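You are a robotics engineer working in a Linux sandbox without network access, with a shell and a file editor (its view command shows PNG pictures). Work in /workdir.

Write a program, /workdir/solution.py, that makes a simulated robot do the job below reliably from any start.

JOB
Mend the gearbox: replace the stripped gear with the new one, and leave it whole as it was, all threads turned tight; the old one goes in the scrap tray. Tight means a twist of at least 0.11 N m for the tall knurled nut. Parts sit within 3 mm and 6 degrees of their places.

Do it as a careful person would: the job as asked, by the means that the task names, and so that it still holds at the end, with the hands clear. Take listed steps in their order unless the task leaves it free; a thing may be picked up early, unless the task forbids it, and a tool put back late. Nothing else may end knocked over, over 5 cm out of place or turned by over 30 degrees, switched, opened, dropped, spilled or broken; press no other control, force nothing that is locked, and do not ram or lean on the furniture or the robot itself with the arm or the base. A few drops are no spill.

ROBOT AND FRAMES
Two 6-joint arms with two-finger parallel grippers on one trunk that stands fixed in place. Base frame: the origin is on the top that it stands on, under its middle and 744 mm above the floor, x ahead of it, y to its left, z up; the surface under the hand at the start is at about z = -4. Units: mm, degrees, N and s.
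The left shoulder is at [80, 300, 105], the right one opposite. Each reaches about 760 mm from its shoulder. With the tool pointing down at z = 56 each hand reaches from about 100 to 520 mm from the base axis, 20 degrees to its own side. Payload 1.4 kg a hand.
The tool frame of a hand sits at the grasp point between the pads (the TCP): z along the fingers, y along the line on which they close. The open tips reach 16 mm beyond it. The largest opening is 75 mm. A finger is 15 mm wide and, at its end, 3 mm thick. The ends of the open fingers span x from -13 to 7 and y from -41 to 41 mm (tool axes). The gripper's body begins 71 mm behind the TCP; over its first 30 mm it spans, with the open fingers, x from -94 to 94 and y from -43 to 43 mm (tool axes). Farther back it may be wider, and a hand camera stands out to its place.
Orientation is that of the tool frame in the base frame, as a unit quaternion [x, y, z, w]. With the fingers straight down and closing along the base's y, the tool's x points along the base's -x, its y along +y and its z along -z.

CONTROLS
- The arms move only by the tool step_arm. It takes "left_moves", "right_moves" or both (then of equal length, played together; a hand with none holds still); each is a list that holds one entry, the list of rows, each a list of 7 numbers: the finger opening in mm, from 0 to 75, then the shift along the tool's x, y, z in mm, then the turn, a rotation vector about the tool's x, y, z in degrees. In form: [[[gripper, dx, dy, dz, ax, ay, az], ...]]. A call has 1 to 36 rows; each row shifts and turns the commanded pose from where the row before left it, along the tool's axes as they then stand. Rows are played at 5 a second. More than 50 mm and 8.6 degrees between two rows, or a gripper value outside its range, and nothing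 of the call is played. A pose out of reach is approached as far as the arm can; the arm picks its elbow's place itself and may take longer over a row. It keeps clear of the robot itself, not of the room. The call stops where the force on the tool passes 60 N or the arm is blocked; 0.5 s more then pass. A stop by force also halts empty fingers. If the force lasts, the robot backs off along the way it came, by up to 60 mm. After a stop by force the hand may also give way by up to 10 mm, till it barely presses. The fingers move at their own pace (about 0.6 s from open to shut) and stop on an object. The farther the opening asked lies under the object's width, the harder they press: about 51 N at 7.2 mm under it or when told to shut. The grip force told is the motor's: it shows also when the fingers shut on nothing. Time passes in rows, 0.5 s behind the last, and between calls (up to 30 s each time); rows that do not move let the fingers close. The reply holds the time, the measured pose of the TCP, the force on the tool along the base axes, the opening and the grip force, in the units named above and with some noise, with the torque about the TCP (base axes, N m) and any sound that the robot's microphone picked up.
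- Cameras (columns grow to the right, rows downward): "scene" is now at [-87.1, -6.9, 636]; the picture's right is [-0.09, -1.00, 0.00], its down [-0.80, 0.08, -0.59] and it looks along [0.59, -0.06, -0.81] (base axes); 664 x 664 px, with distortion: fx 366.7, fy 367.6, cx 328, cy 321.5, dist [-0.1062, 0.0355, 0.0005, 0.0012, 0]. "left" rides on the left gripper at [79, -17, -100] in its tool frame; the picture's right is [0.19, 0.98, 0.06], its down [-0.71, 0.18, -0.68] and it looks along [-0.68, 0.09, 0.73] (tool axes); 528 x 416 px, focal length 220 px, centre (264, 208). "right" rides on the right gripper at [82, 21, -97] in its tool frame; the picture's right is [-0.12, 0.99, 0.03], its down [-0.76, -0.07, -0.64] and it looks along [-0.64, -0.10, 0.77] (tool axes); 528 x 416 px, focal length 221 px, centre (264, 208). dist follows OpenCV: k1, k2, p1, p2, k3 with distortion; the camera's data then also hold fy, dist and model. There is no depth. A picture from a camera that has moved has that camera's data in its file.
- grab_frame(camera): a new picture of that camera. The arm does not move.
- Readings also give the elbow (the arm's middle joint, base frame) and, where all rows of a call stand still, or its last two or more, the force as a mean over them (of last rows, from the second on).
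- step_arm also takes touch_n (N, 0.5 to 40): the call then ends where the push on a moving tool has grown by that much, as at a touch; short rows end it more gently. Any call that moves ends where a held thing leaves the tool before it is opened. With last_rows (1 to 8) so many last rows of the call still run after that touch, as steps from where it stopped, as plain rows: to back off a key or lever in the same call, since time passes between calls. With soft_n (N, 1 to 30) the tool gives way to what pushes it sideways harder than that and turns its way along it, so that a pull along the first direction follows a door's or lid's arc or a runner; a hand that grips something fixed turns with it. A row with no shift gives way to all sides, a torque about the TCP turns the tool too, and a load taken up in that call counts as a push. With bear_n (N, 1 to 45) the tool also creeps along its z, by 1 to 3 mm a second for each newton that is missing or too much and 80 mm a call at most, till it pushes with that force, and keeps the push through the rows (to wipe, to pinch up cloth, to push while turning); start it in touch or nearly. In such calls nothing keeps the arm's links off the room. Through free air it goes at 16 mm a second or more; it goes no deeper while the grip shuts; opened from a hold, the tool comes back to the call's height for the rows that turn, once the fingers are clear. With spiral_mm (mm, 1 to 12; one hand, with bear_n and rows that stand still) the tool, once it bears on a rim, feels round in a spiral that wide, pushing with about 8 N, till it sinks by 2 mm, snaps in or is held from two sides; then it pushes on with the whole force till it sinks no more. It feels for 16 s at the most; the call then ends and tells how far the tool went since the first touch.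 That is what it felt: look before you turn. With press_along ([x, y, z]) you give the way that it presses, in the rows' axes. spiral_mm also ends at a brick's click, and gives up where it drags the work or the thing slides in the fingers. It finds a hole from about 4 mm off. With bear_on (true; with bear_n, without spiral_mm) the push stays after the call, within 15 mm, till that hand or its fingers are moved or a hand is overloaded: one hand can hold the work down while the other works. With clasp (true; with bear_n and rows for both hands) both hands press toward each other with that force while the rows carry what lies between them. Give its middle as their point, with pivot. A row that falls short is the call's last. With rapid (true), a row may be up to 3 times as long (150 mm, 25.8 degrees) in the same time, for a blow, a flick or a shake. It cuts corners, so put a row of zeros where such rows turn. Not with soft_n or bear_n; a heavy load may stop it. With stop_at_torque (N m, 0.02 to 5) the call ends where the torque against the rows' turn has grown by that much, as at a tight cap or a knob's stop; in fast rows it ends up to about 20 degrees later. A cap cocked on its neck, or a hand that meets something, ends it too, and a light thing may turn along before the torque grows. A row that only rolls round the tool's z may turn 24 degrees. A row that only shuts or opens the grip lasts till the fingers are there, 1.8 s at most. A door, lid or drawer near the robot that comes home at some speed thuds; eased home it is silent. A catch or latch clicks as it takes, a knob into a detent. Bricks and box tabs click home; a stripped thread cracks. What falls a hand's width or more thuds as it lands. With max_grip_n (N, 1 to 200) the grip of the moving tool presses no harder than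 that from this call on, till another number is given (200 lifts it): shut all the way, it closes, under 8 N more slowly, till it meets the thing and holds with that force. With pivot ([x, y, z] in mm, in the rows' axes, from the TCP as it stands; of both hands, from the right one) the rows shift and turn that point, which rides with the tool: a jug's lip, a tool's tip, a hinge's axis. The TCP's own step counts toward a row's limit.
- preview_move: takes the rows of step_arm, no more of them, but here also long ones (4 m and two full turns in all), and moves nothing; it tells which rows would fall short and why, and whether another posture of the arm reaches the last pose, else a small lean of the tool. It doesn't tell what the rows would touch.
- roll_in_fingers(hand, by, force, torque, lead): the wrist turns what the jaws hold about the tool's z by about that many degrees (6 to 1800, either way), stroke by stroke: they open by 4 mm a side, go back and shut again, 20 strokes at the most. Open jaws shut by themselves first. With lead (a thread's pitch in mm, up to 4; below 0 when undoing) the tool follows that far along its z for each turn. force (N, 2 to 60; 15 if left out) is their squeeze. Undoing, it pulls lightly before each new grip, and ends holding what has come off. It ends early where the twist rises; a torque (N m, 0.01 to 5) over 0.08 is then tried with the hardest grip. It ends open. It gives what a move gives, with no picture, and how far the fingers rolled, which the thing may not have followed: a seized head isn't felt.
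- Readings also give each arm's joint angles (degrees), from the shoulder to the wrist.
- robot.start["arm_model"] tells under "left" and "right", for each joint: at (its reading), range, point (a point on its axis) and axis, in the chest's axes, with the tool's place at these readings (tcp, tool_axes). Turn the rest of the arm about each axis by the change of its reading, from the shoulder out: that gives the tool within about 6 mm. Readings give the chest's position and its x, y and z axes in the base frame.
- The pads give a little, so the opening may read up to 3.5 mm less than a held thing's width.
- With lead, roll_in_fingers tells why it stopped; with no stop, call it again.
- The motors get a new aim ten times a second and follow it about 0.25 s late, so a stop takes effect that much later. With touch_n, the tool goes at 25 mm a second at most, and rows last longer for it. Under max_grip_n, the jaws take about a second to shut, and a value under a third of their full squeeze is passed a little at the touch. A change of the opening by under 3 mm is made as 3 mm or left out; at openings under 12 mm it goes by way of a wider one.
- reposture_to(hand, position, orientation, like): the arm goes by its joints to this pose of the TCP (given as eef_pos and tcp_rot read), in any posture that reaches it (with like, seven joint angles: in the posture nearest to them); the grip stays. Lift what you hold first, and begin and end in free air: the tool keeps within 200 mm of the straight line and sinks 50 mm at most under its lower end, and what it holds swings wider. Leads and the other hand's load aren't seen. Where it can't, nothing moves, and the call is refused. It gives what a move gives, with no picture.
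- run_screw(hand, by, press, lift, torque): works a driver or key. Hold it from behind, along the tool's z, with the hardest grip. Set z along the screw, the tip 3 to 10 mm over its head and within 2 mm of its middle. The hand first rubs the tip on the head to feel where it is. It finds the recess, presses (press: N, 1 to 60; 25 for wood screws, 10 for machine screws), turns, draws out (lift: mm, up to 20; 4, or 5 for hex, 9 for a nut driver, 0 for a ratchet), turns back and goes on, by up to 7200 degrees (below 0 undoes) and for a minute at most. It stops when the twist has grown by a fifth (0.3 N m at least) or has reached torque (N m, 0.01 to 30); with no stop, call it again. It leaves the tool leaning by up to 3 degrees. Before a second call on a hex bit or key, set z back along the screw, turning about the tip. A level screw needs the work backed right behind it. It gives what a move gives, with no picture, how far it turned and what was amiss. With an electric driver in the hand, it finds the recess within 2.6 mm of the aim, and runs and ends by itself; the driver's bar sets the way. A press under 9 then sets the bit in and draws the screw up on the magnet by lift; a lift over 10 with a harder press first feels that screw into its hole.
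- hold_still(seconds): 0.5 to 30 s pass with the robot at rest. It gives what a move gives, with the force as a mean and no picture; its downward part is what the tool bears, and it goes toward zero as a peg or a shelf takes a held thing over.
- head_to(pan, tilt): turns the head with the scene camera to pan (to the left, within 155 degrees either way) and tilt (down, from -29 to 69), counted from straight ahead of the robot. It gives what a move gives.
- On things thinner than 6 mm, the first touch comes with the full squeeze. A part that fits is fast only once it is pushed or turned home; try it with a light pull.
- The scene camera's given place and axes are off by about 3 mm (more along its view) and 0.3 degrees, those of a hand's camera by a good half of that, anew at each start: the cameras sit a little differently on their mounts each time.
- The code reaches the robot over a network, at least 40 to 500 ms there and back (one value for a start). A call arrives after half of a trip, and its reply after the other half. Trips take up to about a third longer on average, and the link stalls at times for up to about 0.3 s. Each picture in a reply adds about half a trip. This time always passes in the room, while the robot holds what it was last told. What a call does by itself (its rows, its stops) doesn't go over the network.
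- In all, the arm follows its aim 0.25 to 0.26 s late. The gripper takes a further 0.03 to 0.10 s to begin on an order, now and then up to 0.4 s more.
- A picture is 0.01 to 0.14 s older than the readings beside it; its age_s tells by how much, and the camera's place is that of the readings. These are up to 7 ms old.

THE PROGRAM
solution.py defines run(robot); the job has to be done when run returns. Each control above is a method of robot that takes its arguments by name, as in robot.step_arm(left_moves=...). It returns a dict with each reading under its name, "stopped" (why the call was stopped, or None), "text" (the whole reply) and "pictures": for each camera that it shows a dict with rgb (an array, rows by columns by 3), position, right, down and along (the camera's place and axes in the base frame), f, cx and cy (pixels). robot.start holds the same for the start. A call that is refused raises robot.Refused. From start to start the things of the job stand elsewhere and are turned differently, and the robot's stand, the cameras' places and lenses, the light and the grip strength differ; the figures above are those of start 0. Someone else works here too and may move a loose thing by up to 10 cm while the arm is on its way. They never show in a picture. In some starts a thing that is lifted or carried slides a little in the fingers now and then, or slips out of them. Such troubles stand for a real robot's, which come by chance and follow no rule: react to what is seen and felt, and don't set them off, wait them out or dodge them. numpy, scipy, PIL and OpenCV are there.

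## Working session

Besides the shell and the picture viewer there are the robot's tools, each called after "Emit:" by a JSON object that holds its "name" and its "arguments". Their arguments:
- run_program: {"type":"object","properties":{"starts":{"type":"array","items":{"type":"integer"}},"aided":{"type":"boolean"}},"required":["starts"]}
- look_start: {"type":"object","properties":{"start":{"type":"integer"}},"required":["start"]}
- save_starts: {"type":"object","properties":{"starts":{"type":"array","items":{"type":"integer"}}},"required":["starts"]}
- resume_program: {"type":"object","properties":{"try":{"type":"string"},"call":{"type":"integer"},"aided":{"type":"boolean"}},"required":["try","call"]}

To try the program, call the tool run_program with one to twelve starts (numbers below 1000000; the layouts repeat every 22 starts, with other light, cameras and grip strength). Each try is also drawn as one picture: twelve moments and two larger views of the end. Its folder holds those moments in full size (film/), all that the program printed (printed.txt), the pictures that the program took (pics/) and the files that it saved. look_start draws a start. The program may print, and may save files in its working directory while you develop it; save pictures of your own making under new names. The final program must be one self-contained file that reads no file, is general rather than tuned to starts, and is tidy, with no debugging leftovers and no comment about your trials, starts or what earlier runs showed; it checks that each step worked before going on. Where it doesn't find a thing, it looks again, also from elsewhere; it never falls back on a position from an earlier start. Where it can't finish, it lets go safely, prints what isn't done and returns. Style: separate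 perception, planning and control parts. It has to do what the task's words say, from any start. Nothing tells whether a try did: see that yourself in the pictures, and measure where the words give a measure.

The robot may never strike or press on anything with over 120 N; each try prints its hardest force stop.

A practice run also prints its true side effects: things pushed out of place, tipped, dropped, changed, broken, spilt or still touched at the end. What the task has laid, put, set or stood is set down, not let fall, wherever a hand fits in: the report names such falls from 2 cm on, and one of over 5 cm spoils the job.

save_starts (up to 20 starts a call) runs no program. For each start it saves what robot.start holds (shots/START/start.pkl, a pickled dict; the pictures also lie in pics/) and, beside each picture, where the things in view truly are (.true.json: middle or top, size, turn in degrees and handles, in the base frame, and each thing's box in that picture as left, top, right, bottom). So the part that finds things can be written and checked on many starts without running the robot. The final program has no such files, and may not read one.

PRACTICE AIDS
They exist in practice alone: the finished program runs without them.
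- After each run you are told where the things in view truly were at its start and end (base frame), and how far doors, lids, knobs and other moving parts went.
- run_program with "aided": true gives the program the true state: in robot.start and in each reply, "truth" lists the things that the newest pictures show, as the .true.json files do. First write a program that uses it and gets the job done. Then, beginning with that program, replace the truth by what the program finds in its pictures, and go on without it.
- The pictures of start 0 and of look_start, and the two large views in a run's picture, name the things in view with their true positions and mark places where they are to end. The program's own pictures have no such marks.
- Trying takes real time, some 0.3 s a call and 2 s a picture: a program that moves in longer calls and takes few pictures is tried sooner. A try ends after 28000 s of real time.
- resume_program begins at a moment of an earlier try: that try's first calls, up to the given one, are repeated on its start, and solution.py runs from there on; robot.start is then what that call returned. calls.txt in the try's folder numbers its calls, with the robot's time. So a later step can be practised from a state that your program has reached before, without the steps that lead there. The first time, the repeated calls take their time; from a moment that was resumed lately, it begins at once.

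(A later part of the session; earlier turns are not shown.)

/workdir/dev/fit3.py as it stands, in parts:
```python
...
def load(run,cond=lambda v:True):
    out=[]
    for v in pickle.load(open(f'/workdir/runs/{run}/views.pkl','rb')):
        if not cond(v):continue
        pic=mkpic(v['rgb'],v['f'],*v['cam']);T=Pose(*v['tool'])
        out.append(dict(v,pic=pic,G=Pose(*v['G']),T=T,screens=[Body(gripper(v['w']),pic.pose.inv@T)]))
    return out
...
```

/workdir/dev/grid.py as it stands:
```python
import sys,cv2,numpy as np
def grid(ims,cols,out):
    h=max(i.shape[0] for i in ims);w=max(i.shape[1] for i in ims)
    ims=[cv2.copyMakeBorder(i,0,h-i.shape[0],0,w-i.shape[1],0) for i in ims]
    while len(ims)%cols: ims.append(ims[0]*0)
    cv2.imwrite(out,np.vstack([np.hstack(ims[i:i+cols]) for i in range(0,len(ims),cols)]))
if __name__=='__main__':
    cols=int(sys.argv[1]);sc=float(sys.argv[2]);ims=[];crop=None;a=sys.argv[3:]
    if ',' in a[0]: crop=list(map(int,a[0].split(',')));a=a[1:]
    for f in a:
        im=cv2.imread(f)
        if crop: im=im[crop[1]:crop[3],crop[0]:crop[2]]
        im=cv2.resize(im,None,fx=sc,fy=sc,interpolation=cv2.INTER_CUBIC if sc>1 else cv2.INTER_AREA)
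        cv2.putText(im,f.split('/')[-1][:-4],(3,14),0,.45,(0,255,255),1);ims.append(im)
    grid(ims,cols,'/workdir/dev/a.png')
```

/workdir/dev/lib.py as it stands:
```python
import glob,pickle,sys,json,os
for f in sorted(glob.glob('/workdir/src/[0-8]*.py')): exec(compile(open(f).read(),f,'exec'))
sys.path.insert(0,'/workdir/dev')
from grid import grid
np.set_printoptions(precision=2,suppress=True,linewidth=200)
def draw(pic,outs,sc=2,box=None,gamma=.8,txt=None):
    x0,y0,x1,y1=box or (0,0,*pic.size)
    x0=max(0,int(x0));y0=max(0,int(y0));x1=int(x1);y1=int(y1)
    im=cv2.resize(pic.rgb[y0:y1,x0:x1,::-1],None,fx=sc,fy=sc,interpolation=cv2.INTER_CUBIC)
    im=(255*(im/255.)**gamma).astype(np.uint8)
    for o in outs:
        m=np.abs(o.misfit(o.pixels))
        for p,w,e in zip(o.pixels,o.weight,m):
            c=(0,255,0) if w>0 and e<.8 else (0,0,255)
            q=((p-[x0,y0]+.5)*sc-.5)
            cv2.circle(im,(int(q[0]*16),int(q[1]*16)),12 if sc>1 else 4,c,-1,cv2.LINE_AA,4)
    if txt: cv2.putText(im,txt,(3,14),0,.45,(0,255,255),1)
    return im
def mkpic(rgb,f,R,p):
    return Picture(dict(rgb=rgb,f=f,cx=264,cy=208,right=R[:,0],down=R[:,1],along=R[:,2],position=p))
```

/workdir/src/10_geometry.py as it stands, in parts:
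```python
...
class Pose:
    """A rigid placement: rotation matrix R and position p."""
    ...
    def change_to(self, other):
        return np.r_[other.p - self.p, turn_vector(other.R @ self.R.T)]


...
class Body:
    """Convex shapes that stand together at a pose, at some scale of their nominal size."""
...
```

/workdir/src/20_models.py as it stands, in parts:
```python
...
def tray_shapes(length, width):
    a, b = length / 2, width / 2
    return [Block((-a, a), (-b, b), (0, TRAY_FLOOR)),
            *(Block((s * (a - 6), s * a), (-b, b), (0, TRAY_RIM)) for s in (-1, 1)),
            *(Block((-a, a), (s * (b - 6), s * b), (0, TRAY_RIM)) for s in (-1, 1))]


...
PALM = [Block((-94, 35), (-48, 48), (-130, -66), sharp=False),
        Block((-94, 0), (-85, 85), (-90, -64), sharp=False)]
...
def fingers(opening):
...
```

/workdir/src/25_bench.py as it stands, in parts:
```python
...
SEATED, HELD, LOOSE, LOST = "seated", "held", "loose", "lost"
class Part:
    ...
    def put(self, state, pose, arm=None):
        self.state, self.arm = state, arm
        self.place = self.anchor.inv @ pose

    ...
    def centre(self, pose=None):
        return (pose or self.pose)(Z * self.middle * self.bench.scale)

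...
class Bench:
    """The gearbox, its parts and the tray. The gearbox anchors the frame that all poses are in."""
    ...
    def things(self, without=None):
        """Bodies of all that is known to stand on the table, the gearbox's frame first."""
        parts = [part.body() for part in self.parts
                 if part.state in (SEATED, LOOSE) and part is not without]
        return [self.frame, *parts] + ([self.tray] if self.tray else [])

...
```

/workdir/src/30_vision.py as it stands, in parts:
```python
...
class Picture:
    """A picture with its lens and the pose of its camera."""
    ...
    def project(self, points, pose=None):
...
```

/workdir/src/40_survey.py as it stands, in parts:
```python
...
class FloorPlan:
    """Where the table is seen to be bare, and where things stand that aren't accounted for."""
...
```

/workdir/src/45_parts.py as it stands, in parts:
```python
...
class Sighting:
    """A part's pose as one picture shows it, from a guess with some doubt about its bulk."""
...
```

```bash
                return
        raise Trouble("the scrap tray isn't to be seen")

    def _hints(self, part):
        """Points near which to look for a part: what the head sees, then all round the gearbox."""
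        bench = self.bench
        self.withdraw()
        picture = self.link.picture("scene")
        bench.tray = find_tray(picture, bench.table) or bench.tray
        specks = FloorPlan(picture, bench.table, bench.things() + [bench.stand]).specks(part)
        specks = [speck + 10 * Z for speck in specks if speck[0] > -60 and min(
            level_distance(speck, arm.chain.base) for arm in self.link.arms) < 560]
        yield from specks[:2]
        yield bench.lid.seat(Z * LID_TOP)
        yield from specks[2:5]
        yield from bench.gearbox([(-60, -75, 25), (100, 0, 25), (0, 105, 25), (-130, 105, 25),
                                  (-180, -75, 25)])
        yield bench.tray.pose(Z * TRAY_RIM)
        yield from table_grid(130, bench.table + 10, (110, 380), (-130, 140)).reshape(-1, 3)

    def find(self, part):
        """Search for a part, and measure from close by how it lies."""
        for point in self._hints(part):
            pose = spot_part(self.look_round(point, 85, 3), part, point, 110)
            if pose is not None and self._measure(part, pose):
                return
        raise Trouble(f"the {part.name} isn't to be found")

    def _measure(self, part, pose):
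        top = np.r_[part.centre(pose)[:2], part.body(pose).hull[:, 2].max()]
        pictures = self.look_round(top, 35, 3 if tilt_of(pose) < 12 else 5)
        pose, merit = triangulate(pictures, part, pose, doubt_of(2, 2, 4, 4))
        if merit < 0.6:
            return False
        if isinstance(part, Nut):
            pose = with_bore_below(pictures, part, pose)
        elif not part.round and (pose.R @ X) @ (part.pose.R @ X) < 0:
            pose = pose @ upright((0, 0, 0), 180)
        if tilt_of(pose) < 6:
            standing = about(part.centre(pose), np.r_[0, 0, 0, turn_vector(swing(pose.R @ Z, Z))])
            pose = triangulate(pictures, part, standing @ pose, doubt_of(1, 1, 0.1, 1))[0]
        part.put(SEATED if part.is_on_its_pin(pose) else LOOSE, pose)
        return True

    def confirm(self, part, doubt):
        """See a part where it is thought to lie, if need be from other sides; returns its pose."""
        seen = Sighting(self.look(), part, part.pose, doubt)
        if seen.good:
            return seen.pose
        pictures = self.look_round(part.centre() + 20 * Z, 35, 3)
        pose, merit = triangulate(pictures, part, part.pose, doubt)
        if merit < 0.5:
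            part.lose()
            raise Trouble(f"the {part.name} isn't where it should be")
        return pose

    def check_hold(self, part, slide=3.0):
        """Feel that a part is still held, and see whether it has slid in the fingers."""
        arm = self.arm
        if arm.width < width_in(part, part.place.inv) - 6:
            raise Trouble(f"the {part.name} is no longer between the fingers")
        picture = self.look()
        axes = np.kron(np.eye(2), arm.tool.R)
        doubt = axes @ np.diag([3, 0.3, slide, 0.5, 4, 0.5]) ** 2 @ axes.T
        as_taken = Sighting(picture, part, part.pose, doubt_of(0.1, 0.1, 0.1, 0.1), tries=0)
        seen = Sighting(picture, part, part.pose, doubt)
        if seen.good and seen.agreement > as_taken.agreement + 0.12:
            part.put(HELD, seen.pose, arm)
        return picture
E
cat > src/80_skills.py <<'E'
# =====================================================================================
# Control: handling the parts
# =====================================================================================

TIGHT = 0.11          # N m
TWIST_MARGIN = 0.08   # N m, for the noise of the reading
# Where to try a part that doesn't go on its pin, along the tool's x and y.
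PECKS = [(0, 0), (0, 0), (2, 0), (-2, 0), (0, 2), (0, -2), (3.8, 0), (-3.8, 0),
         (2.4, 2), (-2.4, 2), (2.4, -2), (-2.4, -2)]


class Mechanic:
    """Takes, puts, fits and turns the parts, and checks each time that it worked."""

    def __init__(self, link, bench):
        self.bench = bench
        self.planner = Planner(bench, link.arms)
        self.scout = Scout(link, bench, self.planner)

    @property
    def arm(self):
        return self.scout.arm

    def _close_on(self, part, grip):
        self.arm.grip(0)
        if not -4.5 < self.arm.width - width_in(part, grip) < 3:
            self.arm.grip(opening_for(part, grip))
            part.lose()
            raise Trouble(f"the fingers didn't close on the {part.name}")

    def take(self, part, target=None, rise=0.0):
        """Pick a part up, if possible with a grip that can bring it to the target."""
        if part.state == LOST:
            self.scout.find(part)
        plan = self.planner.grasp(part, target, self.arm, rise)
        if plan is None:
            part.lose()
            raise Trouble(f"no hand gets at the {part.name}")
        arm, grip = plan
        if not arm.calibrated:
            self.scout.use(arm)
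            return self.take(part, target, rise)
        self.scout.use(arm)
        back = Pose(p=-Z * (22 if lean_of(grip) <= SQUARE else 32))
        self.scout.travel(part.pose @ grip @ back)
        if part.state == SEATED:
            self.scout.look()
        else:
            part.put(LOOSE, self.scout.confirm(part, doubt_of(3, 0.4, 0.2, 3)))
            if level_distance(arm.aim.p, (part.pose @ grip @ back).p) > 4:
                self.scout.use(arm)
                self.scout.travel(part.pose @ grip @ back)
        arm.grip(opening_for(part, grip))
        arm.settle(part.pose @ grip @ Pose(p=-13 * Z), within=1)
        arm.move(part.pose @ grip, step=3, free=False)
        if np.linalg.norm(arm.tool.p - arm.aim.p) > 4:
            part.lose()
            raise Trouble(f"the fingers met something on their way to the {part.name}")
        arm.settle(part.pose @ grip, within=0.5, tries=4)
        self._close_on(part, grip)
        lift = part.pin + 12 if part.state == SEATED else 14
        along_pads = (arm.tool.inv(part.pose(grip.p))) * [1, 0, 1]
        part.put(HELD, arm.tool @ grip.inv.shifted(along_pads), arm)
        arm.move(arm.aim.shifted(Z * lift), step=3, free=False)
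        return None

    def _let_go(self, part, state):
        arm = self.arm
        arm.relax()
        opening = opening_for(part, part.place.inv)
        part.put(state, part.pose)
        arm.grip(opening)
        arm.move((arm.aim @ Pose(p=-16 * Z)).shifted(8 * Z), step=4)

    def _stand(self, part, pose):
        """Lower a held part till the ground under this pose bears it, and let go."""
        tool = pose @ part.place.inv
        self.arm.move(tool.shifted(Z * 8))
        self.arm.settle(tool.shifted(Z * 8), within=1, tries=3)
        if not -9 < self.arm.lower(tool, lag=2.2) < 9:
            raise Trouble(f"the {part.name} didn't meet the ground where it should")
        stands = tilt_of(pose) < 1
        self._let_go(part, LOOSE if stands else LOST)
        if stands:
            part.put(LOOSE, upright(part.pose.p, heading(part.pose.R @ X)))
            part.put(LOOSE, self.scout.confirm(part, doubt_of(2, 0.4, 0.2, 2)))

    def park(self, part, next_arm=None):
        """Stand a part on the table, as near upright as the grip allows."""
        if part.state != HELD:
            self.take(part)
        pose = self.planner.parking(self.arm, part, part.place.inv, next_arm or self.arm)
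        if pose is None:
            raise Trouble(f"there is no room on the table for the {part.name}")
        self.scout.travel((pose @ part.place.inv).shifted(Z * 16))
        self.scout.check_hold(part)
        self._stand(part, pose)

    def _fetch(self, part, target, rise):
        """Get a part into a hand that can have it at the target; returns the pose for it there."""
        for _ in range(6):
            if part.state != HELD:
                self.take(part, target(), rise)
            pose = self.planner.placing(self.arm, part, part.place.inv, target(), rise)
            if pose is not None:
                return pose
            self.park(part, min(self.planner.arms,
                                key=lambda arm: level_distance(arm.chain.base, target().p)))
        raise Trouble(f"no grip on the {part.name} brings it to its place")

    def scrap(self, part):
        """Lay a part in the middle of the tray."""
        bench = self.bench
        pose = self._fetch(part, lambda: bench.tray.pose.shifted(Z * TRAY_FLOOR), 0)
        self.scout.travel((pose @ part.place.inv).shifted(Z * (TRAY_RIM + 15)))
        if not shows_tray(self.scout.check_hold(part), bench, [part.body(), bench.frame]):
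            before = bench.tray.pose.p
            self.scout.find_tray()
            if level_distance(before, bench.tray.pose.p) > 6:
                raise Trouble("the scrap tray has been moved")
            self.scout.travel((pose @ part.place.inv).shifted(Z * (TRAY_RIM + 15)))
        self._stand(part, pose)
        if not bench.in_tray(part):
            raise Trouble(f"the {part.name} isn't in the tray")

    def fit(self, part):
        """Slip a part over its studs or its shaft."""
        if part.state == LOST:
            self.scout.find(part)
        if part.state == SEATED:
            return
        spin = part.seat.inv @ self._fetch(part, lambda: part.seat, part.pin + 4)
        spin, arm = Pose(spin.R), self.arm
        clear, slide = part.pin + 4, 3.0
        self.scout.travel((part.seat @ spin @ part.place.inv).shifted(Z * (clear + 9)))
        for peck in PECKS:
            self.scout.check_hold(part, slide)
            tool = part.seat @ spin @ part.place.inv
            tool = tool.shifted(tool.R[:, :2] @ peck * [1, 1, 0])
            arm.settle(tool.shifted(Z * clear))
            height = arm.lower(tool, lag=3.5)
            if height < part.proud + 3.2:
                break
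            arm.relax()
            arm.move(tool.shifted(Z * (height + part.pin - part.proud)), step=3, free=False)
            part.put(HELD, part.pose.shifted(Z * np.clip(part.pin - height, -8, 0)), arm)
            slide = 0.7 if height > part.pin - 2 else 4.0
        else:
            self.park(part)
            raise Trouble(f"the {part.name} doesn't go on")
        self._let_go(part, LOOSE)
        part.put(LOOSE, part.seat.shifted(Z * part.proud))
        pose = self.scout.confirm(part, doubt_of(0.7, 3, 1, 0.7))
        part.put(SEATED if part.is_on_its_pin(pose) else LOST, pose)
        if part.state != SEATED:
            raise Trouble(f"the {part.name} isn't down in its seat")

    def _stand_over(self, nut, way):
        """Bring the open fingers over a nut; returns the grips of a stroke in that way."""
        self.scout.use(self.arm)
        stance = self.planner.stance(nut, self.arm)
        if stance is None:
            raise Trouble(f"no hand can turn the {nut.name}")
        self.scout.use(stance[0])
        stroke = stance[1][::way]
        nut.place = Pose(p=Z * np.clip(nut.place.p[2], 0, THREAD_LENGTH))
        self.scout.travel((nut.pose @ stroke[0]).shifted(Z * 22))
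        self.scout.look()
        self.arm.grip(opening_for(nut, stroke[0]))
        self.arm.settle((nut.pose @ stroke[0]).shifted(Z * 13), within=1)
        return stroke

    def _take_hold(self, nut, stroke):
        self.arm.settle(nut.pose @ stroke[0], within=0.6, tries=5)
        self._close_on(nut, stroke[0])

    def _turn(self, nut, grips, way, push):
        """Turn a nut through these grips, following its thread."""
        poses = []
        for grip in grips:
            height = nut.place.p[2] + way * PITCH * ROLLS.step / 360
            nut.place = Pose(p=Z * np.clip(height, 0, THREAD_LENGTH))
            poses.append(nut.pose @ grip)
        self.arm.go_through(poses, push=push, free=False)

    def _go_back(self, nut, stroke):
        self.arm.follow([self.arm.target], free=False)
        self.arm.grip(opening_for(nut, stroke[0]))
        self.arm.go_through([nut.pose @ grip for grip in stroke[-2::-1]])

    def unscrew(self, nut):
        """Turn a nut, pulling lightly, till it comes off its stud."""
        stroke = self._stand_over(nut, 1)
        arm = self.arm
        for _ in range(0, 12 * 360, (len(stroke) - 1) * ROLLS.step):
            self._take_hold(nut, stroke)
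            self._turn(nut, stroke + stroke[-1:], 1, push=-7)
            if (arm.tool.p - arm.aim.p)[2] > 5:
                nut.put(HELD, arm.tool @ stroke[-1].inv, arm)
                arm.target = arm.joints
                arm.move((nut.seat @ stroke[-1]).shifted(Z * (nut.pin + 16)), step=4)
                return
            self._go_back(nut, stroke)
        raise Trouble(f"the {nut.name} doesn't come off")

    def tighten(self, nut):
        """Turn a nut down till, twice running, it takes clearly more twist than is asked."""
        stroke = self._stand_over(nut, -1)
        arm, drag, firm = self.arm, [0.05], 0
        for _ in range(0, 12 * 360, (len(stroke) - 1) * ROLLS.step):
            self._take_hold(nut, stroke)
            ahead = stroke[1:]
            while ahead and firm < 2:
                count = 1 if firm else 2
                self._turn(nut, ahead[:count], -1, push=4)
                ahead = ahead[count:]
                twist = arm.torque[2] - min(np.median(drag), 0.1)
                firm = firm + 1 if twist > TIGHT + TWIST_MARGIN else 0
                drag.append(arm.torque[2])
            if firm == 2:
                break
            self._go_back(nut, stroke)
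        arm.follow([arm.target], free=False)
        arm.grip(opening_for(nut, stroke[0]))
        arm.move(arm.aim.shifted(Z * 24), step=4)
        height = nut.seat.inv(self.scout.confirm(nut, doubt_of(0.5, 3, 0.5, 0.5)).p)[2]
        if firm < 2 or height > THREAD_LENGTH - 1:
            raise Trouble(f"the {nut.name} isn't tight on the lid")
        print(f"The {nut.name} is tight, at {twist:.2f} N m.")

    def take_off(self, part):
        """Take a part off the gearbox, and stand it on the table."""
        if part.state == LOST:
            self.scout.find(part)
        if part.state == SEATED and isinstance(part, Nut):
            self.unscrew(part)
        for _ in range(6):
            if part.state == LOST:
                self.scout.find(part)
            if (part.state == LOOSE and tilt_of(part.pose) < 6
                    and self.bench.frame.gap_to(part.body()) > 8):
                return
            self.park(part)
        raise Trouble(f"the {part.name} doesn't stay upright")

    def screw_on(self, nut):
        self.fit(nut)
        self.tighten(nut)

    def recover(self):
        """After trouble: see whether the load is still there, and back away from the work."""
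        arm, load = self.arm, self.bench.load_of(self.arm)
        arm.relax()
        if load and arm.width < width_in(load, load.place.inv) - 6:
            load.lose()
        elif not load and arm.opening == 0:
            arm.grip(round(arm.width) + SPARE_OPENING)
        arm.move(arm.aim.shifted(Z * 25), free=False)
        if not self.bench.load_of(arm):
            arm.grip(max(arm.opening, 30))

    def leave(self):
        """Put down what is held, and take the hands clear."""
        load = self.bench.load_of(self.arm)
        if load:
            self.park(load)
        self.scout.withdraw()
E
cat > src/90_job.py <<'E'
# =====================================================================================
# The job
# =====================================================================================


def attempt(mechanic, action, *arguments, tries=6):
    """Carry out a step, starting it anew after trouble; tells whether it worked."""
    for index in range(tries):
        try:
            if index:
                mechanic.recover()
            action(*arguments)
            return True
        except Trouble as trouble:
            print(f"Trouble: {trouble}.")
    return False


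def run(robot):
    try:
        link = Link(robot)
        bench = survey(link)
    except Trouble as trouble:
        print(f"Nothing is done: {trouble}.")
        return
    mechanic = Mechanic(link, bench)
    steps = [*(("take off", mechanic.take_off, part) for part in (*bench.nuts, bench.lid)),
             ("scrap", mechanic.scrap, bench.old_gear),
             ("fit", mechanic.fit, bench.new_gear),
             ("fit", mechanic.fit, bench.lid),
             *(("screw on", mechanic.screw_on, nut) for nut in bench.nuts[::-1])]
    while steps and attempt(mechanic, *steps[0][1:]):
        steps.pop(0)
    undone = [f"{verb} the {part.name}" for verb, _, part in steps]
    if not attempt(mechanic, mechanic.leave):
        undone.append("take the hands clear")
    print(f"Not done: {', '.join(undone)}." if undone else "The gearbox is mended.")
E
sed -i 's/        self.calibrated = False/        self.calibrated, self.fixes = False, 0/' src/70_arm.py
cat > dev/debug.py <<'E'


# ---------------- debugging layer ----------------
import pickle,time,builtins,traceback
_f=open('log.txt','w');_t0=time.time()
np.set_printoptions(precision=1,suppress=True,linewidth=200)
class D: n=0;truth=None;views=[];bench=None;clock=0;tag='';depth=0;G=None;F=None;link=None;true={}
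def log(*a): builtins.print('%4d %4.0fs'%(D.n,D.clock),' '*D.depth,*a,file=_f,flush=True)
def print(*a): builtins.print(*a);log('!!',*a)
_call=Link.call
def call(self,name,**k):
    if D.link is None:
        D.link=self;t=self.robot.start.get('truth')
        if t:
            g=lambda n:[x for x in t if x['name']==n]
            l=g('gearbox lid')[0];c=np.mean([x['centre'] for x in [l]+g('tall knurled nut')],0);c[2]=g('scrap tray')[0]['foot_top_z'][0]
            D.G=upright(c,l['yaw']);log('true scale',l['size'][0]/118)
    r=_call(self,name,**k);D.n+=1;D.clock=r.get('clock',D.clock)
    if r.get('truth'):D.truth=r['truth']
    if name=='step_arm':
        for l in r['text'].splitlines():
            if not l.startswith(('left_','right_','clock','chest','head','left joints','right joints')):log('  >',l[:200])
    return r
Link.call=call
def tell(part):
    b=part.bench;h={Nut:NUT_HEIGHT/2,Lid:LID_TOP/2}.get(type(part),GEAR_HEIGHT/2)
    c=b.gearbox.inv(part.pose(Z*h*b.scale));s=f'{part.name} {part.state} {c} tilt {tilt_of(part.pose):.0f}'
    if D.G is not None:
        key={'outer nut':'nut','inner nut':'nut'}.get(part.name,part.name)
        T=[x for x in D.truth or [] if key in x['name'] and 'centre' in x]
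        if T:
            x=min(T,key=lambda x:np.linalg.norm(D.G.inv(x['centre'])-c));s+=f" | true-est {D.G.inv(x['centre'])-c} tilt {x.get('tilt')}"
    return s
def wrap_(cls,name,after=None):
    f=getattr(cls,name)
    def g(self,*a,**k):
        parts=[x for x in a if isinstance(x,Part)];t=time.process_time()
        if not after: log(name,*[p.name for p in parts])
        old=D.tag;D.tag=name+' '+' '.join(p.name for p in parts);D.depth+=1
        try: r=f(self,*a,**k)
        finally: D.depth-=1;D.tag=old
        if after: log(name,after(self,r,*a),'cpu %.1f'%(time.process_time()-t) if time.process_time()-t>1 else '')
        return r
    setattr(cls,name,g)
for n in('take_off','scrap','fit','tighten','park','recover'):wrap_(Mechanic,n)
for n in('take','_stand','unscrew','_let_go'):wrap_(Mechanic,n,lambda s,r,p,*a:tell(p)+f' w {s.arm.width}')
for n in('find','_measure','check_hold'):wrap_(Scout,n,lambda s,r,p,*a:tell(p)+(f' place {p.place.p}' if p.state==HELD else ''))
wrap_(Scout,'confirm',lambda s,r,p,*a:f'{p.name} moved {p.pose.change_to(r)}')
wrap_(Scout,'look_round',lambda s,r,p,*a:f'{p} {len(r)}')
wrap_(Arm,'lower',lambda s,r,*a:'%.1f'%r)
wrap_(Planner,'grasp',lambda s,r,p,*a:r and f'{r[0].side} lean {lean_of(r[1]):.0f} world {lean_of(p.pose@r[1]):.0f} roll {roll_of(r[0],p.pose@r[1]):.0f} at {p.pose.p}')
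wrap_(Planner,'parking',lambda s,r,arm,p,g,*a:r and f'{r.p} tilt {tilt_of(r):.0f} roll {roll_of(arm,r@g):.0f}')
wrap_(Planner,'stance',lambda s,r,*a:r and f'{r[0].side} {len(r[1])} lean {lean_of(r[1][0]):.0f}')
_look=Scout.look
def look(self):
    a=self.arm;T0=a.tool;f0=a.fixes;pic=_look(self);b=D.bench=self.bench;P=lambda p:(p.R,p.p)
    log('look',len(D.views),a.side,'fix' if a.fixes>f0 else 'NOFIX',T0.change_to(a.tool),'s %.3f'%b.scale)
    pic.index=len(D.views)
    D.views.append(dict(rgb=cv2.imencode('.png',pic.rgb)[1],f=pic.focal[0],cam=P(pic.pose),hands=[(P(h.tool),h.width) for h in self.link.arms],side=a.side,G=P(b.gearbox),s=b.scale,n=D.n,truth=D.truth,tag=D.tag,
       parts=[(p.state,P(p.pose)) for p in b.parts],tray=(P(b.tray.pose),b.tray.shapes[0].hull[:8].max(0)[:2]*2),sight=[]))
    return pic
Scout.look=look
_si=Sighting.__init__
def si(self,picture,part,guess,doubt,tries=450):
    _si(self,picture,part,guess,doubt,tries)
    if not D.tag.startswith(('find','_measure')):
        log('  sight',part.name,len(self.outline),'%.2f'%self.agreement,self.good,guess.change_to(self.pose))
        D.views[picture.index]['sight'].append((part.name,(guess.R,guess.p),doubt,(self.pose.R,self.pose.p)))
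Sighting.__init__=si
_run=run
def run(robot):
    try:_run(robot)
    except Exception: log(traceback.format_exc());raise
    finally:
        log('real %.0f cpu %.0f'%(time.time()-_t0,time.process_time()));pickle.dump(D.views,open('views.pkl','wb'))
E
cat > build.sh <<'E'
#!/bin/bash
# usage: build.sh [extra files]
cd /workdir; python - "$@" <<'P'
import glob,sys
open('solution.py','w').write('\n\n'.join(open(f).read() for f in sorted(glob.glob('src/*.py')))+''.join(open(f).read() for f in sys.argv[1:]))
P
python -m pyflakes solution.py 2>/dev/null; python -c "import ast;ast.parse(open('/workdir/solution.py').read())"; wc -l solution.py
E
chmod +x build.sh; ./build.sh dev/debug.py; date
```

```text
2163 solution.py
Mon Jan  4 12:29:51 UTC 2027
```

Emit:
{"name": "run_program", "arguments": {"starts": [15,12], "aided": true}}

```text
start 15: the program ran to its end; ended at 922 s after 593 calls; force stops 0; side effects: none; picture: runs/012_start15/film.png
truly, at the start (base frame, mm): new gear middle [167.0, -6.0, 8.0], turned -28.0 degrees; gearbox lid middle [232.0, 113.0, 80.0], turned -85.0 degrees; tall knurled nut middle [228.0, 161.0, 82.0], turned -85.0 degrees; tall knurled nut middle [237.0, 66.0, 82.0], turned -85.0 degrees; scrap top [305.0, -20.0, 0.0], turned -82.0 degrees; gearbox leaflet middle [507.0, 102.0, 125.0], turned -93.0 degrees; scrap tray middle [305.0, -20.0, 9.0], turned -82.0 degrees
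truly, at the end (base frame, mm): gearbox lid middle [232.0, 114.0, 79.0], turned -85.0 degrees; tall knurled nut middle [228.0, 161.0, 82.0], turned -122.0 degrees; tall knurled nut middle [237.0, 66.0, 82.0], turned -126.0 degrees; stripped gear middle [307.0, -22.0, 12.0], turned -92.0 degrees; scrap top [305.0, -20.0, 0.0], turned -82.0 degrees; gearbox leaflet middle [507.0, 102.0, 125.0], turned -93.0 degrees; scrap tray middle [305.0, -20.0, 9.0], turned -82.0 degrees
The inner nut is tight, at 0.39 N m.
The outer nut is tight, at 0.33 N m.
The gearbox is mended.

start 12: the program ran to its end; ended at 939 s after 645 calls; force stops 0; side effects: none; picture: runs/012_start12/film.png
truly, at the start (base frame, mm): new gear middle [155.0, -85.0, 7.0], turned -167.0 degrees; gearbox lid middle [321.0, 111.0, 75.0], turned -89.0 degrees; tall knurled nut middle [320.0, 157.0, 78.0], turned -89.0 degrees; tall knurled nut middle [321.0, 66.0, 78.0], turned 13.0 degrees; scrap top [418.0, -108.0, -1.0], turned -88.0 degrees; scrap tray middle [418.0, -108.0, 9.0], turned -88.0 degrees; gearbox leaflet middle [601.0, 163.0, 122.0], turned -84.0 degrees
truly, at the end (base frame, mm): gearbox lid middle [320.0, 112.0, 75.0], turned -89.0 degrees; tall knurled nut middle [320.0, 157.0, 78.0], turned 176.0 degrees; tall knurled nut middle [321.0, 66.0, 78.0], turned -97.0 degrees; stripped gear middle [414.0, -110.0, 11.0], turned -59.0 degrees; scrap top [418.0, -108.0, -1.0], turned -88.0 degrees; scrap tray middle [418.0, -108.0, 9.0], turned -88.0 degrees; gearbox leaflet middle [601.0, 163.0, 122.0], turned -84.0 degrees
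The inner nut is tight, at 0.55 N m.
The outer nut is tight, at 0.62 N m.
The gearbox is mended.
```

```bash
cd /workdir; cut -c1-170 runs/012_start12/log.txt
```

```text
   0    0s  true scale 0.9491525423728814
   2    2s  take_off outer nut
   4    9s    look 0 left fix [-1.4  5.3 -2.6  2.1  1.3  2. ] s 0.944
   6   11s    look 1 left fix [ 0.6  1.1 -1.3  0.2 -0.   0. ] s 0.938
   8   14s    look 2 left fix [-0.5  0.6  0.4 -0.   0.1 -0.1] s 0.941
   8   14s    stance left 17 lean 0 
  10   16s    look 3 left fix [ 0.6 -0.4 -1.4  0.1  0.1  0.1] s 0.936
  80  148s   unscrew outer nut held [ 44.3  -2.3 106. ] tilt 0 | true-est [ 1.  -0.2  3. ] tilt 0 w 14.1 cpu 2.1
  80  148s   park outer nut
  80  148s    parking [285.  -5.  -5.] tilt 0 roll 11 
  82  151s     look 4 left fix [2.1 1.3 0.7 0.1 0.  0. ] s 0.941
  82  151s       sight outer nut 68 0.54 False [ 0.  0. -0.  0. -0.  0.]
  82  151s       sight outer nut 70 0.87 True [-0.6  0.5 -0.9  0.8  0.8 -0. ]
  82  151s    check_hold outer nut held [114.9 -33.4  30. ] tilt 1 | true-est [ 0.9 -1.3  2. ] tilt 0 place [ 0.8 -0.  33.8] 
  87  157s     lower 1.3 
  90  162s     _let_go outer nut loose [114.3 -34.5  14.2] tilt 0 | true-est [ 1.5 -1.2 -0.2] tilt 0 w 28.2 
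  91  162s      look 5 left fix [-0.6  0.  -0.1 -0.   0.1 -0.2] s 0.941
  91  162s        sight outer nut 108 0.69 True [-1.6 -0.8 -0.2 -0.   0.   0. ]
  91  162s     confirm outer nut moved [-1.6 -0.8 -0.2 -0.   0.   0. ] 
  91  162s    _stand outer nut loose [115.1 -36.   14. ] tilt 0 | true-est [0.6 0.3 0. ] tilt 0 w 28.2 
  91  162s  take_off inner nut
  91  162s    stance left 17 lean 0 
  93  166s    look 6 left fix [-0.4 -1.8  2.4 -0.2 -0.2 -0. ] s 0.946
 152  287s   unscrew inner nut held [-45.5  -0.6 106.3] tilt 0 | true-est [0.9 1.8 2.7] tilt 0 w 14.2 cpu 1.0
 152  287s   park inner nut
 152  287s    parking [210. -20.  -5.] tilt 0 roll 5 
 154  292s     look 7 left fix [-0.4  1.4 -0.5  0.1  0.1 -0.3] s 0.946
 154  292s       sight inner nut 68 0.82 True [ 0. -0.  0.  0.  0. -0.]
 154  292s       sight inner nut 67 0.85 True [ 0.2 -0.1 -0.1  0.2  0.  -0. ]
 154  292s    check_hold inner nut held [ 127.7 -111.5   29.5] tilt 0 | true-est [-0.4 -1.4  0.5] tilt 1 place [ 0.   0.  32.8] 
 160  299s     lower -0.2 
 163  304s     _let_go inner nut loose [ 128.2 -110.9   12.9] tilt 0 | true-est [0.2 0.  1.1] tilt 0 w 28.2 
 164  304s      look 8 left fix [-0.1 -0.1 -0.4 -0.  -0.  -0.1] s 0.946
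 164  304s        sight inner nut 108 0.94 True [ 0.9  0.1 -0.1 -0.   0.   0. ]
 164  304s     confirm inner nut moved [ 0.9  0.1 -0.1 -0.   0.   0. ] 
 164  304s    _stand inner nut loose [ 128.1 -110.1   12.8] tilt 0 | true-est [ 0.3 -0.8  1.2] tilt 0 w 28.2 
 164  304s  take_off lid
 164  304s   park lid
 164  304s     grasp left lean 0 world 0 roll -52 at [317.9 110.1  60.3] 
 166  307s     look 9 left fix [-0.5 -1.4  1.4 -0.2 -0.2 -0. ] s 0.948
 173  318s    take lid held [ -0.6  -0.6 103.7] tilt 0 | true-est [-0.1 -0.1  1.3] tilt 0 w 10.4 
 173  318s    parking [195. 100.  -5.] tilt 0 roll -3 
 175  320s     look 10 left fix [ 0.9  0.6  0.3  0.1 -0.1  0. ] s 0.949
 175  320s       sight lid 173 0.87 True [-0.2  0.1 -0.1 -0.  -0.   0. ]
 175  320s       sight lid 174 0.90 True [-0.3  0.3 -0.6  0.2  0.   0.1]
 175  320s    check_hold lid held [   7.2 -121.7   29.1] tilt 0 | true-est [-1.   0.9 -0.1] tilt 1 place [ 0.   0.  33.5] 
 181  328s     lower 1.9 
 184  332s     _let_go lid loose [   6.7 -123.4   15.6] tilt 0 | true-est [-0.5  0.6 -0.6] tilt 0 w 24.3 
 185  332s      look 11 left fix [-0.3 -0.4  0.1  0.  -0.  -0.1] s 0.949
 185  332s        sight lid 208 0.90 True [-0.3 -0.2 -0.3  0.1  0.1  0.2]
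 185  332s     confirm lid moved [-0.3 -0.2 -0.3  0.1  0.1  0.2] 
 185  332s    _stand lid loose [   6.9 -123.7   15.3] tilt 0 | true-est [-0.7  0.9 -0.3] tilt 0 w 24.3 
 185  332s  scrap stripped gear
 185  332s    grasp left lean 16 world 16 roll 66 at [314.8 120.4  50.2] 
 187  338s    look 12 left fix [ 1.9 -2.3  1.  -0.2 -0.2  0.1] s 0.947
 197  351s   take stripped gear held [-10.   -2.2  94.6] tilt 0 | true-est [0.3 0.7 0.4] tilt 0 w 14.2 
 199  356s    look 13 left NOFIX [0. 0. 0. 0. 0. 0.] s 0.947
 199  356s      sight stripped gear 115 0.77 True [-0.1 -0.1 -0.   0.  -0.   0. ]
 199  356s      sight stripped gear 116 0.66 True [-0.3 -0.9  1.4  0.8 -0.3  0.1]
 199  356s   check_hold stripped gear held [222.8  95.2  53.5] tilt 5 | true-est [-0.8 -1.7 -0.5] tilt 5 place [-4.6  0.  25.5] 
 207  366s    lower 0.9 
 210  370s    _let_go stripped gear loose [224.   92.9  16. ] tilt 0 | true-est [-1.1 -3.5 -0. ] tilt 0 w 28.2 
 211  370s     look 14 left NOFIX [0. 0. 0. 0. 0. 0.] s 0.947
 211  370s       sight stripped gear 149 0.83 True [ 5.3  1.3  0.  -0.   0.   0. ]
 211  370s    confirm stripped gear moved [ 5.3  1.3  0.  -0.   0.   0. ] 
 211  370s   _stand stripped gear loose [222.8  98.3  16. ] tilt 0 | true-est [ 0.1 -8.8 -0. ] tilt 0 w 28.2 
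 211  370s  fit new gear
 216  381s     look 15 left fix [-1.7  2.  -1.5  0.6  0.   0. ] s 0.947
 218  384s     look 16 left NOFIX [ 0.  0. -0.  0.  0. -0.] s 0.947
 220  386s     look 17 left NOFIX [ 0.  0. -0.  0.  0. -0.] s 0.947
 220  386s    look_round [155.5 -88.8   5. ] 3 
 222  390s      look 18 left NOFIX [ 0.  0. -0.  0.  0. -0.] s 0.947
 224  393s      look 19 left NOFIX [ 0.  0. -0.  0.  0. -0.] s 0.947
 226  395s      look 20 left fix [-0.4 -0.1 -1.2  0.2 -0.2 -0.1] s 0.947
 226  395s     look_round [151.7 -88.5  20.1] 3 
 226  395s    _measure new gear loose [ 193.9 -170.6   14.8] tilt 0 | true-est [-0.5  1.5 -2.8] tilt 0 
 226  395s   find new gear loose [ 193.9 -170.6   14.8] tilt 0 | true-est [-0.5  1.5 -2.8] tilt 0 cpu 4.2
 226  395s    grasp left lean 0 world 0 roll -10 at [151.6 -87.7  -1.6] 
 228  398s     look 21 left NOFIX [ 0.  0. -0.  0.  0. -0.] s 0.947
 228  398s       sight new gear 152 0.80 True [-0.5  0.5  0.  -0.  -0.   0. ]
 228  398s    confirm new gear moved [-0.5  0.5  0.  -0.  -0.   0. ] 
 240  413s   take new gear held [ 192.5 -171.6   26.8] tilt 0 | true-est [ 0.9  0.6 -2.8] tilt 0 w 14.1 
 242  418s    look 22 left fix [ 1.3 -0.4  1.5 -0.3 -0.   0.2] s 0.947
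 242  418s      sight new gear 106 0.72 True [-0.1  0.  -0.1  0.  -0.   0. ]
 242  418s      sight new gear 112 0.79 True [-0.7 -0.   0.5 -0.  -0.4  0. ]
 242  418s   check_hold new gear held [-10.7  -2.3 100.1] tilt 0 | true-est [-0.   0.8 -1.1] tilt 1 place [ 0.4  0.  26.3] 
 257  435s   lower 1.1 
 260  439s   _let_go new gear loose [-11.1  -3.6  67.7] tilt 0 | true-est [ 0.4  1.2 -0.7] tilt 0 w 28.0 
 261  439s    look 23 left fix [-0.1 -1.  -0.3 -0.1  0.1 -0.1] s 0.947
 261  439s      sight new gear 152 0.80 True [-0.6  0.4  2.   0.2 -0.5 -0. ]
 261  439s   confirm new gear moved [-0.6  0.4  2.   0.2 -0.5 -0. ] 
 261  439s  fit lid
 261  439s    grasp left lean 0 world 0 roll -2 at [194.3 100.5  -3.1] 
 263  442s     look 24 left fix [ 0.2  1.5 -0.6  0.2  0.1  0.2] s 0.947
 263  442s       sight lid 208 0.91 True [ 0.3 -0.3 -0.2  0.   0.1  0.2]
 263  442s    confirm lid moved [ 0.3 -0.3 -0.2  0.   0.1  0.2] 
 273  455s   take lid held [   6.5 -123.3   28.6] tilt 0 | true-est [-0.3  0.5 -0.6] tilt 0 w 10.4 
 275  458s    look 25 left fix [-0.5 -0.3  0.5 -0.  -0.1 -0.1] s 0.947
 275  458s      sight lid 173 0.90 True [-0.2  0.  -0.1 -0.   0.   0.1]
 275  458s      sight lid 174 0.89 True [-0.2  0.  -0.8  0.4  0.1  0.2]
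 275  458s   check_hold lid held [ -1.6  -1.8 106.2] tilt 0 | true-est [-0.1 -0.8  0.8] tilt 1 place [ 0.2 -0.  34.4] 
 287  472s   lower 6.2 
 290  474s    look 26 left fix [-0.2 -0.5  0.3 -0.1 -0.1 -0.1] s 0.947
 290  474s      sight lid 173 0.90 True [-0.2  0.  -0.1 -0.   0.   0.1]
 290  474s      sight lid 175 0.89 True [-0.2  0.  -0.7  0.4  0.1  0.2]
 290  474s   check_hold lid held [ 0.6  0.8 99. ] tilt 0 | true-est [-0.3 -0.5  0. ] tilt 0 place [ 0.2  0.  34.4] 
 304  490s   lower 0.7 
 307  494s   _let_go lid loose [ 0.3 -1.  79.9] tilt 0 | true-est [-0.9  0.3  0.1] tilt 0 w 24.3 
 308  494s    look 27 left fix [ 0.1 -0.5  0.1  0.  -0.1 -0.1] s 0.947
 308  494s      sight lid 200 0.88 True [-0.3  0.1  0.8  0.6  0.4  0.3]
 308  494s   confirm lid moved [-0.3  0.1  0.8  0.6  0.4  0.3] 
 308  494s  fit inner nut
 308  494s    grasp left lean 0 world 0 roll 9 at [210.6 -20.5  -5. ] 
 310  497s     look 28 left fix [ 0.4  0.4 -0.8  0.   0.1 -0.1] s 0.947
 310  497s       sight inner nut 109 0.84 True [-0.4 -0.4 -0.1  0.   0.  -0. ]
 310  497s    confirm inner nut moved [-0.4 -0.4 -0.1  0.   0.  -0. ] 
 323  513s   take inner nut held [ 128.3 -110.6   24.7] tilt 0 | true-est [-0.8  0.7  0.3] tilt 0 w 14.2 
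 325  517s    look 29 left fix [-0.4 -0.3  0.8 -0.1  0.   0. ] s 0.947
 325  517s      sight inner nut 69 0.80 True [ 0.1 -0.   0.  -0.   0.   0. ]
 325  517s      sight inner nut 68 0.88 True [-0.3 -0.   1.2  0.1  0.3  0. ]
 325  517s   check_hold inner nut held [-44.8  -1.8 107.1] tilt 0 | true-est [ 0.1 -0.   1.9] tilt 0 place [-0.1  0.  33.3] 
 337  531s   lower 3.5 
 340  535s   _let_go inner nut loose [-44.7  -0.5  84.8] tilt 0 | true-est [-0.9  0.6  2.2] tilt 0 w 28.2 
 341  535s    look 30 left fix [ 0.7  0.8  0.1 -0.  -0.   0.2] s 0.947
 341  535s      sight inner nut 108 0.91 True [-0.2  0.   1.8 -0.1 -0.1  0. ]
 341  535s   confirm inner nut moved [-0.2  0.   1.8 -0.1 -0.1  0. ] 
 341  535s  tighten inner nut
 341  535s   stance left 17 lean 0 
 343  538s   look 31 left fix [ 0.7 -1.2  1.2 -0.3 -0.2 -0. ] s 0.946
 478  716s    look 32 left fix [-0.1  0.8 -0.1  0.2  0.1  0.1] s 0.946
 478  716s      sight inner nut 85 0.94 True [0.3 0.1 0.9 0.  0.1 0. ]
 478  716s   confirm inner nut moved [0.3 0.1 0.9 0.  0.1 0. ] 
 478  716s   !! The inner nut is tight, at 0.55 N m.
 478  716s  fit outer nut
 478  716s    grasp left lean 0 world 0 roll 5 at [284.4  -5.8  -3.8] 
 480  721s     look 33 left fix [ 0.2  0.3 -0.9 -0.   0.1 -0. ] s 0.946
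 480  721s       sight outer nut 108 0.83 True [ 0.  -1.1 -0.1  0.   0.  -0. ]
 480  721s    confirm outer nut moved [ 0.  -1.1 -0.1  0.   0.  -0. ] 
 491  734s   take outer nut held [115.1 -37.2  26.4] tilt 0 | true-est [-0.4  0.5 -0.4] tilt 1 w 14.2 
 493  738s    look 34 left fix [-1.1 -0.4 -0.   0.1 -0.  -0.1] s 0.946
 493  738s      sight outer nut 69 0.77 True [-0.1  0.1 -0.1 -0.  -0.   0. ]
 493  738s      sight outer nut 70 0.90 True [-0.3  0.2 -0.6 -0.   0.1  0. ]
 493  738s   check_hold outer nut held [ 44.4  -0.3 103.8] tilt 0 | true-est [-0.  -0.1  0.2] tilt 0 place [ 0.6 -0.1 33.4] 
 505  751s   lower 4.9 
 508  755s   _let_go outer nut loose [45.3  0.1 86.2] tilt 1 | true-est [ 0.  -0.5  0.8] tilt 0 w 28.2 
 509  755s    look 35 left fix [ 0.8  0.2  1.2 -0.1 -0.2  0.1] s 0.946
 509  755s      sight outer nut 108 0.95 True [-0.1 -0.2  1.6 -0.1  0.   0. ]
 509  755s   confirm outer nut moved [-0.1 -0.2  1.6 -0.1  0.   0. ] 
 509  755s  tighten outer nut
 509  755s   stance left 17 lean 0 
 511  759s   look 36 left fix [-0.1 -1.  -0.3  0.  -0.1 -0.1] s 0.946
 644  935s    look 37 left fix [ 0.4  0.3 -1.   0.1 -0.1  0.1] s 0.946
 644  935s      sight outer nut 88 0.90 True [ 0.2 -0.2  0.8  0.  -0.1 -0. ]
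 644  935s   confirm outer nut moved [ 0.2 -0.2  0.8  0.  -0.1 -0. ] 
 644  935s   !! The outer nut is tight, at 0.62 N m.
 645  939s  !! The gearbox is mended.
 645  939s  real 605 cpu 23
```

View /workdir/runs/012_start12/film.png

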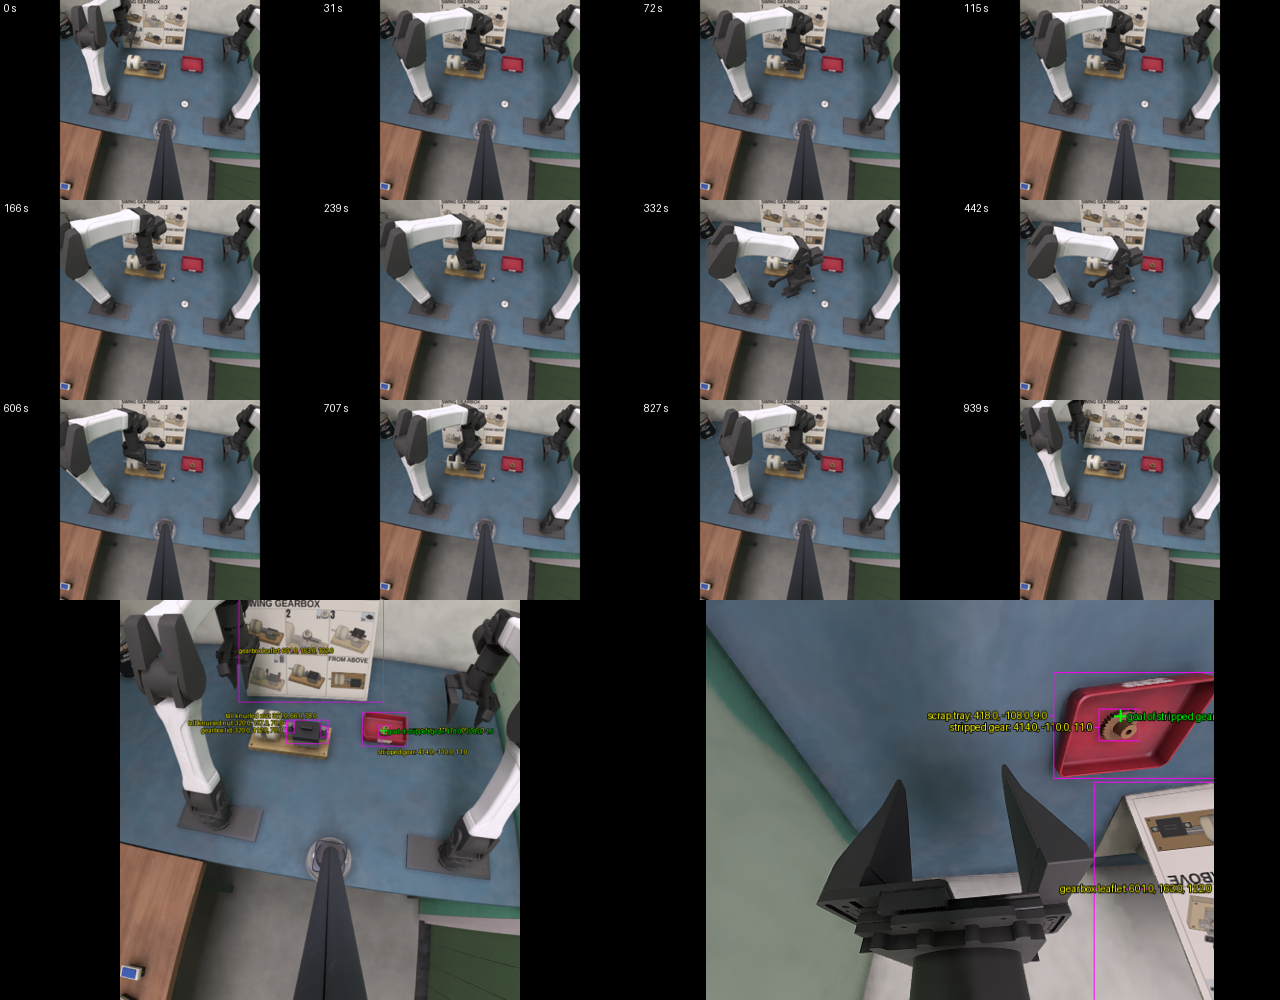

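```bash
cd /workdir/dev && cat >> lib.py <<'E'
def views(run):
    return pickle.load(open(glob.glob(f'/workdir/runs/{run}/views.pkl')[0],'rb'))
_fp={}
def scene(v,run=None):
    pic=mkpic(cv2.imdecode(v['rgb'],1),v['f'],*v['cam'])
    pic.hands=[Body(fingers(w)+PALM,Pose(*p)) for p,w in v['hands']]
    b=Bench(Pose(*v['G']),v['s']);b.tray=Body(tray_shapes(*v['tray'][1]),Pose(*v['tray'][0]))
    class A: tool=Pose(*v['hands'][v['side']=='right'][0])
    for p,(st,po) in zip(b.parts,v['parts']): p.put(st,Pose(*po),A if st==HELD else None)
    if run:
        if run not in _fp:
            j=json.load(open(f'/workdir/runs/{run}/pics/000_scene.json'));j['rgb']=cv2.imread(f'/workdir/runs/{run}/pics/000_scene.png')[...,::-1]
            b0=Bench(b.gearbox,b.scale);b0.tray=b.tray
            _fp[run]=FloorPlan(Picture(j),b.table,b0.things()+[b.stand])
        b.floor_plan=_fp[run]
    return pic,b
def part_of(b,name): return [p for p in b.parts if p.name==name][0]
E
cat > sights.py <<'E'
from lib import *
ims=[]
for arg in sys.argv[1:]:
    run,sel=arg.split(':');V=views(run)
    for i,v in enumerate(V):
        if not v['sight'] or not(str(i) in sel.split(',') or sel in v['sight'][-1][0]):continue
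        pic,b=scene(v);name,g,d,r=v['sight'][-1];p=part_of(b,name);s=Sighting(pic,p,Pose(*g),d)
        c=pic.project(p.centre(s.pose));h=100 if name=='lid' else 50
        ims.append(draw(pic,[s.outline],200//h,(c[0]-h,c[1]-h,c[0]+h,c[1]+h),txt='%s %d %.2f %s %s'%(run[4:],i,s.agreement,s.good,Pose(*g).change_to(s.pose)[:3].round(1))))
grid(ims[:20],5,'a.png')
E
python sights.py 012_start12:gear 012_start15:gear; cat ../runs/012_start12/pics/000_scene.json | head -c 600
```

```text
{"position": [-101.6, 10.5, 621.8], "right": [0.1772, -0.9842, 0.0], "down": [-0.9001, -0.162, -0.4045], "along": [0.3981, 0.0717, -0.9145], "f": 419.2, "cx": 325.0, "cy": 321.5, "fy": 418.8, "dist": [-0.1166, 0.0117, 0.0003, 0.0004, 0], "model": "radial", "age_s": 0.043}
```

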